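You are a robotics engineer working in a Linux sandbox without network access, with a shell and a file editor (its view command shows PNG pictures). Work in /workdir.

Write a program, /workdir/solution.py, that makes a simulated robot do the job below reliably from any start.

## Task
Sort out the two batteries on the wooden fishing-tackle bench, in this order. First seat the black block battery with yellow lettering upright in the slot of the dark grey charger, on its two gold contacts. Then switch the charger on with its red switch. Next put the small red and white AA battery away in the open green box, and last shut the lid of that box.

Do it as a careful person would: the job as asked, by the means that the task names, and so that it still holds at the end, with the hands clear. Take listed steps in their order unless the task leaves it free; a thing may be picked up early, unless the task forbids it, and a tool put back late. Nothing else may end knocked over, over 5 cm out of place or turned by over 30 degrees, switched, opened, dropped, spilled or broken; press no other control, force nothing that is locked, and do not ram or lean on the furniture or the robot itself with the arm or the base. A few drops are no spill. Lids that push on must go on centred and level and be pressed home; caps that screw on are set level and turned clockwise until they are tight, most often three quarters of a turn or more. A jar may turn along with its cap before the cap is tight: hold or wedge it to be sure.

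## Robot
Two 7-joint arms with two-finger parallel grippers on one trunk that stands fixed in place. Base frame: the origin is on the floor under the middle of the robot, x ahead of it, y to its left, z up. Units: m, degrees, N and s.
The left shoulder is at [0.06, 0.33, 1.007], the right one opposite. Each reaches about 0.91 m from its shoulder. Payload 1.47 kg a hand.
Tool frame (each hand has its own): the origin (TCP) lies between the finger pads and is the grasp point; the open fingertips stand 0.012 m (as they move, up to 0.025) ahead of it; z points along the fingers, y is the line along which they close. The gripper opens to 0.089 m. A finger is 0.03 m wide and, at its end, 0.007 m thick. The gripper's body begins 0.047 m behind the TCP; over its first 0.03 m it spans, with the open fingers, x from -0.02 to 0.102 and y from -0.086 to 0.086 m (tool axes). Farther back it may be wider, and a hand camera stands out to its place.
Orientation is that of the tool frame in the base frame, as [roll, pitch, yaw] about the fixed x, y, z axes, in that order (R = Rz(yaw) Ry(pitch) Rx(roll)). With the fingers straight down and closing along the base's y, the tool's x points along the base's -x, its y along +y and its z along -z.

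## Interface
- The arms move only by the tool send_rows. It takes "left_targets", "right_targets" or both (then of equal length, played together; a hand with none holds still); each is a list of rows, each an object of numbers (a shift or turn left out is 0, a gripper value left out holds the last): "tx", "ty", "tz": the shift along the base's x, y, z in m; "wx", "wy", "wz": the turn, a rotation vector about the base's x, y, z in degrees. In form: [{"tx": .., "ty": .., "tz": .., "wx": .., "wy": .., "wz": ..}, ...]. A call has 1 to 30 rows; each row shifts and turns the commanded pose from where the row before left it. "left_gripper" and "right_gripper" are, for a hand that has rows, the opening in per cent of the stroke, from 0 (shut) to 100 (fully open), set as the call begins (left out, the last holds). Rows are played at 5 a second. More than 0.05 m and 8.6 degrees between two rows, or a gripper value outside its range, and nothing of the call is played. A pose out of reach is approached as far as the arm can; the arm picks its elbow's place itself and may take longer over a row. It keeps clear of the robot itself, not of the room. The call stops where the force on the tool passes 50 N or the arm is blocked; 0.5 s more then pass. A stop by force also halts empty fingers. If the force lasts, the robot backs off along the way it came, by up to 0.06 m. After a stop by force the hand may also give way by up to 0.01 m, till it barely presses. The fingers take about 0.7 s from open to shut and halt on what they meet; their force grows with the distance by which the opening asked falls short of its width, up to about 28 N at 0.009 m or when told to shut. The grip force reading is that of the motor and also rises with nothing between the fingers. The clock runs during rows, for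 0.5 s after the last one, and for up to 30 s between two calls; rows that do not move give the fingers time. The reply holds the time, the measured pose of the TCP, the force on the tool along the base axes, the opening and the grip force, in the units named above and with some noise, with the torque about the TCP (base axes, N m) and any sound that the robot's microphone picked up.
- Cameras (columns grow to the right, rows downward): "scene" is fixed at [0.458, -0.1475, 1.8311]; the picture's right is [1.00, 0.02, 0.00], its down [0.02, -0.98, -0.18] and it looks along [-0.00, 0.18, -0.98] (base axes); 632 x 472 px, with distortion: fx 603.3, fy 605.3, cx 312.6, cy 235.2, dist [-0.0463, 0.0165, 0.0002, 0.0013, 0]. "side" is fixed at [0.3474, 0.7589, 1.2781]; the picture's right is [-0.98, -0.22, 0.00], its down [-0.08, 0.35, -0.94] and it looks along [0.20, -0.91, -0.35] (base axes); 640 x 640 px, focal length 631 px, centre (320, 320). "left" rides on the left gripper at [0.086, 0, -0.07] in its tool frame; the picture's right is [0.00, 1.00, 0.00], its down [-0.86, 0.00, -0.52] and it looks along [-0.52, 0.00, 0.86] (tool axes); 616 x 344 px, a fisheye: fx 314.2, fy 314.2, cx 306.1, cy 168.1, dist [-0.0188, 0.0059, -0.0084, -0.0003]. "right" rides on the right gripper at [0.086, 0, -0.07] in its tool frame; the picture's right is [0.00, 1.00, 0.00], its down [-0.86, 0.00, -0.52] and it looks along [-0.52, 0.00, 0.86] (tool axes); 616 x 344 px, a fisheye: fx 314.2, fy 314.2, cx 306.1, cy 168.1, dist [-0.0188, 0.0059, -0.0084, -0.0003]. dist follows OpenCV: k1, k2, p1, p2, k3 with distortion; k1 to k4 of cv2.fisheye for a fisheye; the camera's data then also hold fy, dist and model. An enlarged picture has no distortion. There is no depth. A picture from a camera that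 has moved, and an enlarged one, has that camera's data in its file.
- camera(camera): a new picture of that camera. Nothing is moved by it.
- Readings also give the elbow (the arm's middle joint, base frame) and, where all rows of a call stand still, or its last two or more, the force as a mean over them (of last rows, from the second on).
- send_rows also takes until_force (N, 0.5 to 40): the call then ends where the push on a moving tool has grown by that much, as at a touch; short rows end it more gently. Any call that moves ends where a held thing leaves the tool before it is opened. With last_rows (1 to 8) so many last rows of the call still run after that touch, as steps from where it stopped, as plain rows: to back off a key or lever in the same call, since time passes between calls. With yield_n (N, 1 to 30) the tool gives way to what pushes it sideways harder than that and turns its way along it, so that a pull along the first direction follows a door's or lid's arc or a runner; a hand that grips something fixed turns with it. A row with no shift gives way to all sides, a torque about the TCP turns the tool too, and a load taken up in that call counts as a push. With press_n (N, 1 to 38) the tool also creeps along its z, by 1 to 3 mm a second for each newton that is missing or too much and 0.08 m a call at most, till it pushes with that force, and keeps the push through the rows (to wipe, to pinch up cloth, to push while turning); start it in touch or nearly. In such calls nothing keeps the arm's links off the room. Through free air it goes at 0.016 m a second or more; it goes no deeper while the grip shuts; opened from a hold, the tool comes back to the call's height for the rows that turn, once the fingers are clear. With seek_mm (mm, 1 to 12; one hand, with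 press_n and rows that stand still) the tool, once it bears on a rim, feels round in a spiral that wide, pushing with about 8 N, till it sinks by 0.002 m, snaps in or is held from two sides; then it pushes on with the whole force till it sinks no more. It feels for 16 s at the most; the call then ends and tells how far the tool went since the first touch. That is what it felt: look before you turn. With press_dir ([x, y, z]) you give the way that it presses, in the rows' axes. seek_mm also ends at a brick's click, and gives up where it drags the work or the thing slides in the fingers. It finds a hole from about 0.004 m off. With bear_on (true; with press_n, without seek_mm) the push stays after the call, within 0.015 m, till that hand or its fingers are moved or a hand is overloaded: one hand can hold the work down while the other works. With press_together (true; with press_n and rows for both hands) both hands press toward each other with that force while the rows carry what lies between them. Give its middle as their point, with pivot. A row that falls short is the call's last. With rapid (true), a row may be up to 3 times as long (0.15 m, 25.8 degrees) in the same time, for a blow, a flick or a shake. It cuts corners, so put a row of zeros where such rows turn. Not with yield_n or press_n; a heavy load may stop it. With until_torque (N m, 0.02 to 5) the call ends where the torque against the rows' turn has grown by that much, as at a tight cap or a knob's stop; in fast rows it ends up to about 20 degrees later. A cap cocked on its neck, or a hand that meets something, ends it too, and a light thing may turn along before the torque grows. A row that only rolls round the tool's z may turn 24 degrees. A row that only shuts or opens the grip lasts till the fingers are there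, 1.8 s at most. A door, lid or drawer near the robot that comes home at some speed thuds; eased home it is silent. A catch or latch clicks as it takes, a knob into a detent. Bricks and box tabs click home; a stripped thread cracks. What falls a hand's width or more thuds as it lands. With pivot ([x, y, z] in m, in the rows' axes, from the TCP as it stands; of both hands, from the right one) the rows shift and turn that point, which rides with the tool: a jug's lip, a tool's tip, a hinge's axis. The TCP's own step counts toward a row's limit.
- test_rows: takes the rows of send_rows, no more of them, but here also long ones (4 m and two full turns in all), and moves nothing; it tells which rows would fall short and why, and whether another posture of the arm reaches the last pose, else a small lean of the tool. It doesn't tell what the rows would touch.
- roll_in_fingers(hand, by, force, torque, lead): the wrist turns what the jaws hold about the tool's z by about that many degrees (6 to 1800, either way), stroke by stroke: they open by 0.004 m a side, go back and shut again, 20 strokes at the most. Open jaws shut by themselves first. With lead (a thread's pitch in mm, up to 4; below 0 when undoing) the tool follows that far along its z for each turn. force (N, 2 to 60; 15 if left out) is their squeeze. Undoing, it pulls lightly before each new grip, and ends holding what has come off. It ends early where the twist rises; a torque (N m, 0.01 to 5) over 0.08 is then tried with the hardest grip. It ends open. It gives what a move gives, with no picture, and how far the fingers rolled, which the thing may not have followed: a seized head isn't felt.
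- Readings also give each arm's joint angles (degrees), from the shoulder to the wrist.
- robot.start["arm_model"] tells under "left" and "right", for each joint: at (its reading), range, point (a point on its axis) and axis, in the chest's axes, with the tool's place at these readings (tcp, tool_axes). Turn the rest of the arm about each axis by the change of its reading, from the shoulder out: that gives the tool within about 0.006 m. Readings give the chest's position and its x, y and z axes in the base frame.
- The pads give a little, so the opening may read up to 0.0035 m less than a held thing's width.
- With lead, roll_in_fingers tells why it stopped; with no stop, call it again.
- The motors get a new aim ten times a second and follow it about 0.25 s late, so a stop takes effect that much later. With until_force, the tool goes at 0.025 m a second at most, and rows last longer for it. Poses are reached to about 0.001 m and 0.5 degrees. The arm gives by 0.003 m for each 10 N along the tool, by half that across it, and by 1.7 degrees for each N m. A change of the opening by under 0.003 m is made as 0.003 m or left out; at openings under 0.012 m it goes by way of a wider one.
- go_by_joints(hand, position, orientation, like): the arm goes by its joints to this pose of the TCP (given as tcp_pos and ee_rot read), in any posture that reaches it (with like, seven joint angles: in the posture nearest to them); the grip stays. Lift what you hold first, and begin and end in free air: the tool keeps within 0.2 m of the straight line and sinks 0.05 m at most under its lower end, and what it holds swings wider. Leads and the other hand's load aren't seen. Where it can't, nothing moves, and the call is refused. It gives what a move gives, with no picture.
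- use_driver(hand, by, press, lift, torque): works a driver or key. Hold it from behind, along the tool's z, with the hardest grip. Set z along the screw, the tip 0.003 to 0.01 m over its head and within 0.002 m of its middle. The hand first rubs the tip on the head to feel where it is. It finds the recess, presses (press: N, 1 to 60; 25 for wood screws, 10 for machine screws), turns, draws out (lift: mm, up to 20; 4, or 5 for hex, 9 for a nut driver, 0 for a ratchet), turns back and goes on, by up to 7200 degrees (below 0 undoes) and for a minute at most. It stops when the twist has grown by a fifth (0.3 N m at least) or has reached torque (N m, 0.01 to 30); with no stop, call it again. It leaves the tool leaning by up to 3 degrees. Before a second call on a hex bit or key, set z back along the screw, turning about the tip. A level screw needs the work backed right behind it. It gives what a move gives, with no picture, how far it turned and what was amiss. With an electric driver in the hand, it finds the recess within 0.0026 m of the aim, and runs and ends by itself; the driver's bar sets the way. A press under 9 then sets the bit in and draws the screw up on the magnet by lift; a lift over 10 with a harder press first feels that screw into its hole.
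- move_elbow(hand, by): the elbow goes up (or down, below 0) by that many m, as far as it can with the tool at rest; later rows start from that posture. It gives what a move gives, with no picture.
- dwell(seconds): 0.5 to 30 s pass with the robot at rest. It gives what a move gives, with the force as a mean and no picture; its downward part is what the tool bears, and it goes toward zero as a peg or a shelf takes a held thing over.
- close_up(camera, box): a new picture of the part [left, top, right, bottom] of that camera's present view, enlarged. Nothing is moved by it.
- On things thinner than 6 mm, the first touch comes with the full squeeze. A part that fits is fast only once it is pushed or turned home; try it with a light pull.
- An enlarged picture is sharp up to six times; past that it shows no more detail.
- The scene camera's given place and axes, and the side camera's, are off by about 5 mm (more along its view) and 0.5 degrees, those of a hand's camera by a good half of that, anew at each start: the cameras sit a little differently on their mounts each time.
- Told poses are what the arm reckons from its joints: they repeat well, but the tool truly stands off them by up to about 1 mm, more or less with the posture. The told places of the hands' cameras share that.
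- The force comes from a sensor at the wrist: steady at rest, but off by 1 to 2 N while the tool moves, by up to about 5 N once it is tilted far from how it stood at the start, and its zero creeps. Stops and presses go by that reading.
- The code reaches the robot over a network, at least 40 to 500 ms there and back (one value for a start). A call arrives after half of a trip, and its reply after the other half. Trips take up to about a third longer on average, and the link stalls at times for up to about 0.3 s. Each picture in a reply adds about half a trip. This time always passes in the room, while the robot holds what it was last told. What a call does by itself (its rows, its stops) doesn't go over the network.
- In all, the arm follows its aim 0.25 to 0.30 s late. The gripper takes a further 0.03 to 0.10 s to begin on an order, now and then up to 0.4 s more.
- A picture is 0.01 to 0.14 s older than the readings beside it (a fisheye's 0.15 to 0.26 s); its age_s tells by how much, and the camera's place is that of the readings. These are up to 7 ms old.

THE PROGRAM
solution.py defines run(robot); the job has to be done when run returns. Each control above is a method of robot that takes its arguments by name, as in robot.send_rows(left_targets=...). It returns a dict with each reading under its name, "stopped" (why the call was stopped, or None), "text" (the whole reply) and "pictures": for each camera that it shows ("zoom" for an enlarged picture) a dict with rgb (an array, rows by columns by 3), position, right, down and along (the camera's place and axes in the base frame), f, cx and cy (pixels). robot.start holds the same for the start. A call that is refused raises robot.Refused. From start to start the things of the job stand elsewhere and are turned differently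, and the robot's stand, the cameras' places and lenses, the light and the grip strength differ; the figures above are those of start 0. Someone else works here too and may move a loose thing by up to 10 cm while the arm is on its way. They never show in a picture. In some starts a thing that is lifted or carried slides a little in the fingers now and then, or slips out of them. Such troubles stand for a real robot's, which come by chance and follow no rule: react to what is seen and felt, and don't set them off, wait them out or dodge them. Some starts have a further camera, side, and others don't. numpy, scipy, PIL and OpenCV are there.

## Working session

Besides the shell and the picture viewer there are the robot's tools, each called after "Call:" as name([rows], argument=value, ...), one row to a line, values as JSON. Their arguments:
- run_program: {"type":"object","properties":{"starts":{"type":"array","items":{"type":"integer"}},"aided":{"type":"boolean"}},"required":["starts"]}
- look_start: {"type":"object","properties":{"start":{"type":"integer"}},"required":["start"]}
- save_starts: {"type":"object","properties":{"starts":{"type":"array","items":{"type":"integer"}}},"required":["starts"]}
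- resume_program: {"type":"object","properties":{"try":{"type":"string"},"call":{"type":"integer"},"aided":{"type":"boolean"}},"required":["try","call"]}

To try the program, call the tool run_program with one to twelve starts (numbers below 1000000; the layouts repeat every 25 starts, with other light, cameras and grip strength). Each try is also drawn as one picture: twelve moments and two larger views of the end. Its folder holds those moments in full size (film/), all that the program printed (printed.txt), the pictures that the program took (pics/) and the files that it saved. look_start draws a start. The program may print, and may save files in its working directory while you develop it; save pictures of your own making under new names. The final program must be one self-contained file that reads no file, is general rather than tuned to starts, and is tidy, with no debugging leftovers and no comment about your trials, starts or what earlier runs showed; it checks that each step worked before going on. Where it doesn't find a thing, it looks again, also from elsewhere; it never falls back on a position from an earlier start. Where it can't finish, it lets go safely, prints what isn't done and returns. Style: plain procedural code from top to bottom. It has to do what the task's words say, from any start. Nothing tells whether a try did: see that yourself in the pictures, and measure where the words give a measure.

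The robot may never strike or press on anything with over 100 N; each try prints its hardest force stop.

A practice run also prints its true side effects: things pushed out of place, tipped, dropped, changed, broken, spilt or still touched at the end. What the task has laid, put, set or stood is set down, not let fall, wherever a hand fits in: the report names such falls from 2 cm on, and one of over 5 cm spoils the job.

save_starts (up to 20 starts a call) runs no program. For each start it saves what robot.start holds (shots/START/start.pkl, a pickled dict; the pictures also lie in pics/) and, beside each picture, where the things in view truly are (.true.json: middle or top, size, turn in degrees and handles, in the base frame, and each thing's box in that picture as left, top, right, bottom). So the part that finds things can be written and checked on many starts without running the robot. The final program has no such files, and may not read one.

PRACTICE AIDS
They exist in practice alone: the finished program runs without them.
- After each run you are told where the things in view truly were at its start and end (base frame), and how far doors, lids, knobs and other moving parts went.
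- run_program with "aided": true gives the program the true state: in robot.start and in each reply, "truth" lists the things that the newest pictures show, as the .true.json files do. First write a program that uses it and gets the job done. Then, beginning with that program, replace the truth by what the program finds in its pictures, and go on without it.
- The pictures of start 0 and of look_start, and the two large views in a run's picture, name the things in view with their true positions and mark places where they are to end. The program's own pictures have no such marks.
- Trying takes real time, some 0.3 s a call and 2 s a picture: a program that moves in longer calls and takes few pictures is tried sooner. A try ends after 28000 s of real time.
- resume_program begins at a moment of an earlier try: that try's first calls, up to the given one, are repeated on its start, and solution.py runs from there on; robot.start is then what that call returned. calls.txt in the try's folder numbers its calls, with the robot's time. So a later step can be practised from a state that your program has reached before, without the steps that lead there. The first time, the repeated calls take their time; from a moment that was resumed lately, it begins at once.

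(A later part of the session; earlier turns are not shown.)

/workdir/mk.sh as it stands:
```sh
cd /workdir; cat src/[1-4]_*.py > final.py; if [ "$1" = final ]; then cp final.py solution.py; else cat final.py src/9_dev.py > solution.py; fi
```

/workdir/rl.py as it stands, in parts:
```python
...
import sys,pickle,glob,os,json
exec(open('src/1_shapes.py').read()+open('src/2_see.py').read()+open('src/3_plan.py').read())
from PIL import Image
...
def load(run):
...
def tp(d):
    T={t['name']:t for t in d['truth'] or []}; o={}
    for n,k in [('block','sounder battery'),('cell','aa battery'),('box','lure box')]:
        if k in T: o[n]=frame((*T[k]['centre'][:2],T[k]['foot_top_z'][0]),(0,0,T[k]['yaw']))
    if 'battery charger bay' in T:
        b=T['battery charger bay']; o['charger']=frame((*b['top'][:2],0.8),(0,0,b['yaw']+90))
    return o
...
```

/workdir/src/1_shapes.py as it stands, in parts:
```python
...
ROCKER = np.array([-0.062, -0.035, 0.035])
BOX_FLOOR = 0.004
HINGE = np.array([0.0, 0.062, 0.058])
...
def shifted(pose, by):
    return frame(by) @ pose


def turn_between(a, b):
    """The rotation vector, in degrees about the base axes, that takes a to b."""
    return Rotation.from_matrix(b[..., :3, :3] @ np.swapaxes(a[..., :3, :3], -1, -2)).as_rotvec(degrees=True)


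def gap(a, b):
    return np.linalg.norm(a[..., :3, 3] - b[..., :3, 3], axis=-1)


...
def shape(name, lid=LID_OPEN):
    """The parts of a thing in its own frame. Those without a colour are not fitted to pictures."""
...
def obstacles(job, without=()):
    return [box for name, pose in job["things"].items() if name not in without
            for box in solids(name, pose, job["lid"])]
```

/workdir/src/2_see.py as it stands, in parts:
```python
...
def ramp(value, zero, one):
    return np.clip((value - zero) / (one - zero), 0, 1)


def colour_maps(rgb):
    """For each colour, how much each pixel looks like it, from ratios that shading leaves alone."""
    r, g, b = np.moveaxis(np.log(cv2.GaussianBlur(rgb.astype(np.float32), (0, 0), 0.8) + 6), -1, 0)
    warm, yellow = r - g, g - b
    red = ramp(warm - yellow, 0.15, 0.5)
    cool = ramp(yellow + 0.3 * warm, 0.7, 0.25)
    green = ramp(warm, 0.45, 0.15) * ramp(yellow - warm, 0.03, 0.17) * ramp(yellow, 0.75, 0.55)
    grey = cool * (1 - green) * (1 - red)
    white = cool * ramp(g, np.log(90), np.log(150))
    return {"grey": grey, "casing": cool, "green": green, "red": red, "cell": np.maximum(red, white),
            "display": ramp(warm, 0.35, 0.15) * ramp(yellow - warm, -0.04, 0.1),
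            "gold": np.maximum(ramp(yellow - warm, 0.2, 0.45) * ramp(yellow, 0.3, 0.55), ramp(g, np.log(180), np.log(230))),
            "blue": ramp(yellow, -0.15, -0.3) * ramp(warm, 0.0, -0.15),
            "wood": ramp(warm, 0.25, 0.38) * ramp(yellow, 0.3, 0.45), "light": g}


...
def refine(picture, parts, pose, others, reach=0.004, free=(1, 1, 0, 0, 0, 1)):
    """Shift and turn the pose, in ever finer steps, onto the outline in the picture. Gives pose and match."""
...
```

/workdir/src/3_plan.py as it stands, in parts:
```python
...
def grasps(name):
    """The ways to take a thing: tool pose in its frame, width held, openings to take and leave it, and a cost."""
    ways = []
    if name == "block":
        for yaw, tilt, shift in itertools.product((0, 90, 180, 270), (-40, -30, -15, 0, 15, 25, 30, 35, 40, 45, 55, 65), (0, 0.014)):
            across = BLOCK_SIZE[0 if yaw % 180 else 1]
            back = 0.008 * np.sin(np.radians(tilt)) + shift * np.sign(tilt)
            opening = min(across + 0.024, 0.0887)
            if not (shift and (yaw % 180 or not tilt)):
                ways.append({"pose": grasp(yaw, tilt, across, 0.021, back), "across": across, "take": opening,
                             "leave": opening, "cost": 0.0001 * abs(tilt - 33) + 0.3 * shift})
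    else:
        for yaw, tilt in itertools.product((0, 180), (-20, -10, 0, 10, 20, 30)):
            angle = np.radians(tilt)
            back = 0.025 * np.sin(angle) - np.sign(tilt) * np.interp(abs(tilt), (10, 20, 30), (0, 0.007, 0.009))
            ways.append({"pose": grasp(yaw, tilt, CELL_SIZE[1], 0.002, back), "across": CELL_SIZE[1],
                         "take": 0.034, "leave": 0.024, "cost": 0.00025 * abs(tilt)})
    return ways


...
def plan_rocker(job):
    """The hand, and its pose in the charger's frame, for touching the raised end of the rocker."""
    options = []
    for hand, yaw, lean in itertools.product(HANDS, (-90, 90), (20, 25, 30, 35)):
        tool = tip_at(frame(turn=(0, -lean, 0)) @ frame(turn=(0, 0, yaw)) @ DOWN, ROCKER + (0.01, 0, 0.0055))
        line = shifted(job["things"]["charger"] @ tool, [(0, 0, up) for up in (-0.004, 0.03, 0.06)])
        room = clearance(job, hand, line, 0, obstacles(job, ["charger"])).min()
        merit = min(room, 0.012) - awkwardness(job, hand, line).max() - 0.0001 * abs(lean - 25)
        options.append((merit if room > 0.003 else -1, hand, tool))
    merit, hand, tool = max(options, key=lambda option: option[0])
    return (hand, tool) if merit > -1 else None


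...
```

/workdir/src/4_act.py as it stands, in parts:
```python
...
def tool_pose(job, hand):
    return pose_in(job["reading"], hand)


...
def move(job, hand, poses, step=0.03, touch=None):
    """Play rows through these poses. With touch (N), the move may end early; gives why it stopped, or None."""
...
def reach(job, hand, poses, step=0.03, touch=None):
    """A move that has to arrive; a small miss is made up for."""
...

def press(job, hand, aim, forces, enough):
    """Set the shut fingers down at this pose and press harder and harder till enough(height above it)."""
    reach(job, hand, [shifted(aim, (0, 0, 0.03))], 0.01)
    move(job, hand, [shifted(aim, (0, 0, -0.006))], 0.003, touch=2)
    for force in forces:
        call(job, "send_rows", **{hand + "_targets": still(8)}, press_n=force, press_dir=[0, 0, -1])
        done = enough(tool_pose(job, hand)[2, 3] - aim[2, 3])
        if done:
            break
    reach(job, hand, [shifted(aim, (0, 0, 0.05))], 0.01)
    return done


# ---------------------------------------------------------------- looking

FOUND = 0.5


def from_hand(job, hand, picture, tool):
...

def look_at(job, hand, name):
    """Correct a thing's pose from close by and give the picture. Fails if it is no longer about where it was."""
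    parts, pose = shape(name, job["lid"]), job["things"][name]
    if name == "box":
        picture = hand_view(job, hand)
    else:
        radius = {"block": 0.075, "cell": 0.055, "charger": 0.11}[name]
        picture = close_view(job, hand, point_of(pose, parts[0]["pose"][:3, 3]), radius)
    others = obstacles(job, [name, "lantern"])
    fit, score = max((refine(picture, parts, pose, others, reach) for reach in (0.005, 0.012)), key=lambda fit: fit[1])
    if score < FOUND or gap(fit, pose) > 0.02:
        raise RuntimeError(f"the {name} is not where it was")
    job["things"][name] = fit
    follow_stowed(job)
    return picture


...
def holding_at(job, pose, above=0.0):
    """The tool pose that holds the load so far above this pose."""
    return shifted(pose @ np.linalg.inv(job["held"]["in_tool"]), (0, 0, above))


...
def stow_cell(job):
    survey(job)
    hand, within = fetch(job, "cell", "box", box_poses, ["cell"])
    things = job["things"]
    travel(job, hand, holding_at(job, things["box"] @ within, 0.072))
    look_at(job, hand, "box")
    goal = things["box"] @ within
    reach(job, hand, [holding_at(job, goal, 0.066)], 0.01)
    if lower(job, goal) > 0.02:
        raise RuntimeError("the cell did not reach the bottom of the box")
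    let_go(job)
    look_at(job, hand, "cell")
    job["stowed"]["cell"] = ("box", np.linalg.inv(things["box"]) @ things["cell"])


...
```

View /workdir/pics/m.png

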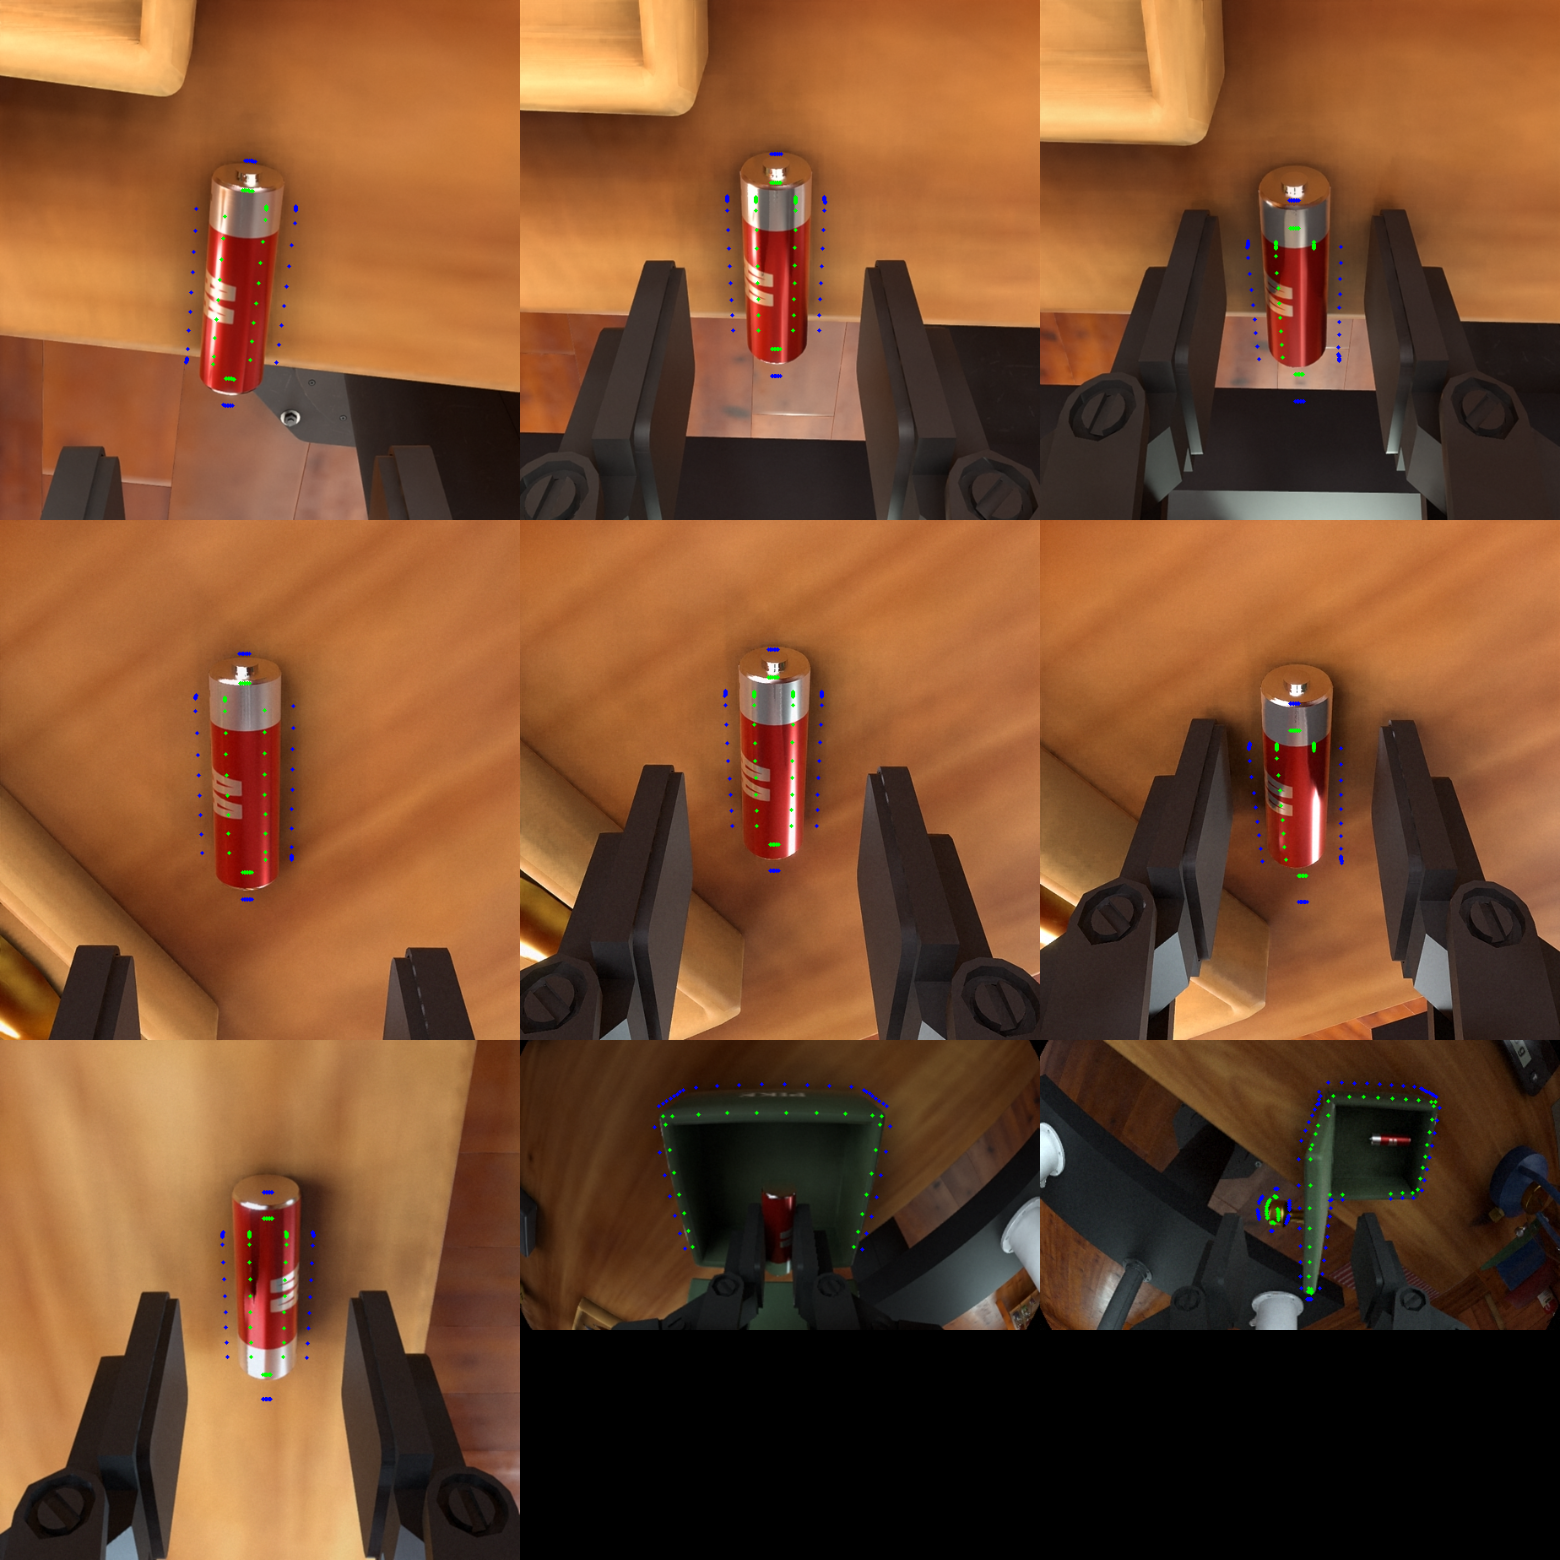

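```bash
cd /workdir; export OMP_NUM_THREADS=1 OPENBLAS_NUM_THREADS=1; cat > reg.py <<'E'
# reg.py 'runs glob' name : replay the close looks against the truth
from rl import *
import re
def looks(pattern,name):
    for run in sorted(glob.glob('runs/'+pattern)):
        ns=[int(m.group(1)) for m in re.finditer(r'\[(\d+)\] look . '+name,open(run+'/log.txt').read())]
        if not ns: continue
        D=load(run)
        for n in ns:
            d=D[n]; T=tp(d)
            if name in T and gap(T[name],d['state']['things'][name])<0.02: yield run,n,d,T[name]
if __name__=='__main__':
    name=sys.argv[2]; out=[]
    for run,n,d,t in looks(sys.argv[1],name):
        job=d['state']; others=obstacles(job,[name,'lantern'])
        fit,sc=max((refine(d['pic'],shape(name,job['lid']),job['things'][name],others,r) for r in(0.005,0.012)),key=lambda f:f[1])
        e=(np.linalg.inv(t)@fit)[:2,3]*1000; a=(turn_between(t,fit)[2]+90)%180-90
        out.append('%s:%d %.2f(%.0f,%.0f,%.0f)'%(run.split('start')[1],n,sc,*e,a))
    print('  '.join(out))
E
python3 - <<'E'
p='src/2_see.py'; s=open(p).read()
s=s.replace("white = cool * ramp(g, np.log(90), np.log(150))","white = cool * (1 - green) * ramp(g, np.log(55), np.log(95))")
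open(p,'w').write(s)
p='src/3_plan.py'; s=open(p).read()
s=s.replace("ROCKER + (0.01, 0, 0.0055)","ROCKER + (0.0085, 0, 0.0055)")
open(p,'w').write(s)
p='src/1_shapes.py'; s=open(p).read()
s=s.replace("BOX_FLOOR = 0.004","BOX_FLOOR = 0.008")
open(p,'w').write(s)
p='src/4_act.py'; s=open(p).read()
a=s.index('def press'); b=s.index('# ---------------------------------------------------------------- looking')
s=s[:a]+'''def press(job, hand, aim, forces, enough):
    """Set the shut fingers down at about this pose and press harder and harder till enough(height above it)."""
    def height():
        return tool_pose(job, hand)[2, 3] - aim[2, 3]

    reach(job, hand, [shifted(aim, (0, 0, 0.03))], 0.01, touch=3)
    touched = move(job, hand, [shifted(aim, (0, 0, -0.012))], 0.002, touch=2)
    done = False
    for force in forces if touched and height() < 0.012 else ():
        move(job, hand, [shifted(tool_pose(job, hand), (0, 0, -0.004 - 0.0006 * force))], 0.001, touch=force)
        done = enough(height())
        if done:
            break
    reach(job, hand, [shifted(aim, (0, 0, 0.05))], 0.01)
    return done


'''+s[b:]
s=s.replace('''    look_at(job, hand, name)
    if gap(things[name] @ plan["pose"], aim) > 0.006:
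        raise RuntimeError(f"the {name} is not between the fingers")
''','''    if name == "block":
        look_at(job, hand, name)
        if gap(things[name] @ plan["pose"], aim) > 0.004:
            raise RuntimeError("the block is not between the fingers")
''')
s=s.replace("holding_at(job, things[\"box\"] @ within, 0.072)","holding_at(job, things[\"box\"] @ within, 0.068)").replace("holding_at(job, goal, 0.066)","holding_at(job, goal, 0.06)")
open(p,'w').write(s)
E
python3 reg.py '007*' cell; python3 reg.py '007*' box;  (python3 tsee.py scene 0 18 > o1 & python3 tsee.py scene 18 35 > o2; wait); cat o1 o2 | awk '{printf "%s:%s(%.0f,%.0f,%.0f)  ", $1,$22,$23-$5,$24-$6,$25}'; sh mk.sh
```

```text
0:57 0.98(1,0,1)  0:59 0.93(1,0,1)  0:61 0.89(1,-0,1)  0:73 0.98(0,-0,0)  1:66 0.98(1,-0,-1)  1:68 0.97(-1,-0,-0)  1:70 0.94(-3,-0,0)  1:81 0.98(12,-0,-1)  2:76 0.94(-2,1,-0)  2:78 0.92(-3,1,-0)  2:80 0.70(-2,1,1)  2:91 0.93(-1,1,1)  3:80 0.90(-1,-0,-1)  3:82 0.72(0,-0,-1)  3:84 0.48(10,5,15)  3:91 0.88(-1,-0,-1)  3:93 0.73(0,-0,-1)  3:95 0.48(6,5,15)  3:102 0.91(-0,-0,-0)  3:104 0.72(-0,-0,-1)  3:106 0.51(6,6,17)  3:113 0.90(-1,-0,-1)  3:115 0.66(-0,-0,-1)  3:117 0.53(10,5,14)  3:124 0.91(-0,-0,-1)  3:126 0.73(-0,-0,-1)  3:128 0.56(10,5,13)  3:136 0.91(-1,-0,-1)  3:138 0.73(-0,-0,-1)  3:140 0.53(10,5,14)  3:147 0.90(-1,-0,-0)  3:149 0.65(0,-0,-1)  3:151 0.50(10,5,13)  3:158 0.90(-1,0,-1)  3:160 0.74(-0,0,-1)  3:162 0.42(6,5,13)  4:57 0.95(0,-0,-0)  4:59 0.88(1,-1,-1)  4:61 0.83(2,-0,1)  4:68 0.98(-0,-0,0)  4:70 0.89(1,-0,-1)  4:72 0.81(1,0,1)  4:84 0.92(1,-1,-0)  5:57 0.98(2,1,-0)  5:59 0.93(3,1,0)  5:61 0.88(4,1,1)  5:68 0.98(2,1,-0)  5:70 0.90(3,1,0)  5:72 0.81(4,1,1)  5:79 0.98(2,1,-0)  5:81 0.91(3,1,0)  5:83 0.84(3,1,0)  5:90 0.99(2,1,-0)  5:92 0.89(3,1,0)  5:94 0.81(4,1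,1)  5:101 0.98(2,1,-0)  5:103 0.93(3,1,0)  5:105 0.83(4,1,1)  5:112 0.99(2,1,-0)  5:114 0.92(3,1,0)  5:116 0.87(4,1,0)  5:123 0.99(2,1,-0)  5:125 0.89(3,1,0)  5:127 0.88(4,1,1)  5:134 0.98(2,1,-0)  5:136 0.90(3,1,0)  5:138 0.69(7,-0,11)
0:66 0.77(-1,-0,1)  0:80 0.79(4,1,0)  0:92 0.78(1,-0,3)  1:74 0.67(0,-3,-1)  1:88 0.73(-0,1,1)  1:100 0.93(-6,-0,1)  2:84 0.71(1,-1,1)  2:99 0.68(2,1,0)  2:111 0.93(-1,-0,-0)  4:77 0.82(-0,1,1)  4:92 0.86(4,3,-1)  4:104 0.81(3,3,0)
0:0.96(0,0,1)  1:0.89(-2,2,-1)  2:0.94(3,-0,-1)  3:0.87(-1,-3,4)  4:0.98(3,0,-1)  5:0.95(-2,-0,-1)  6:0.99(-3,2,1)  7:1.00(0,4,-0)  8:0.90(1,-2,1)  9:0.92(1,1,1)  10:1.00(1,-0,0)  11:0.96(-0,0,2)  12:0.94(2,-0,8)  13:0.97(1,1,0)  14:0.89(1,1,2)  15:0.90(-0,1,-1)  16:0.97(-2,-1,1)  17:0.89(-1,-1,4)  18:0.85(-1,-1,-0)  19:0.94(2,-2,-1)  20:0.98(3,0,-2)  21:0.93(4,1,1)  22:0.96(1,4,-2)  23:0.93(1,2,-0)  24:0.78(1,-0,2)  25:0.92(1,0,1)  26:0.97(-1,2,-1)  27:0.96(2,2,-1)  28:0.86(-2,-1,2)  29:0.96(1,5,1)  30:0.97(2,2,1)  31:0.94(3,-1,-0)  32:0.99(3,1,1)  33:0.94(2,-0,-1)  34:0.98(-2,-2,1)  
```

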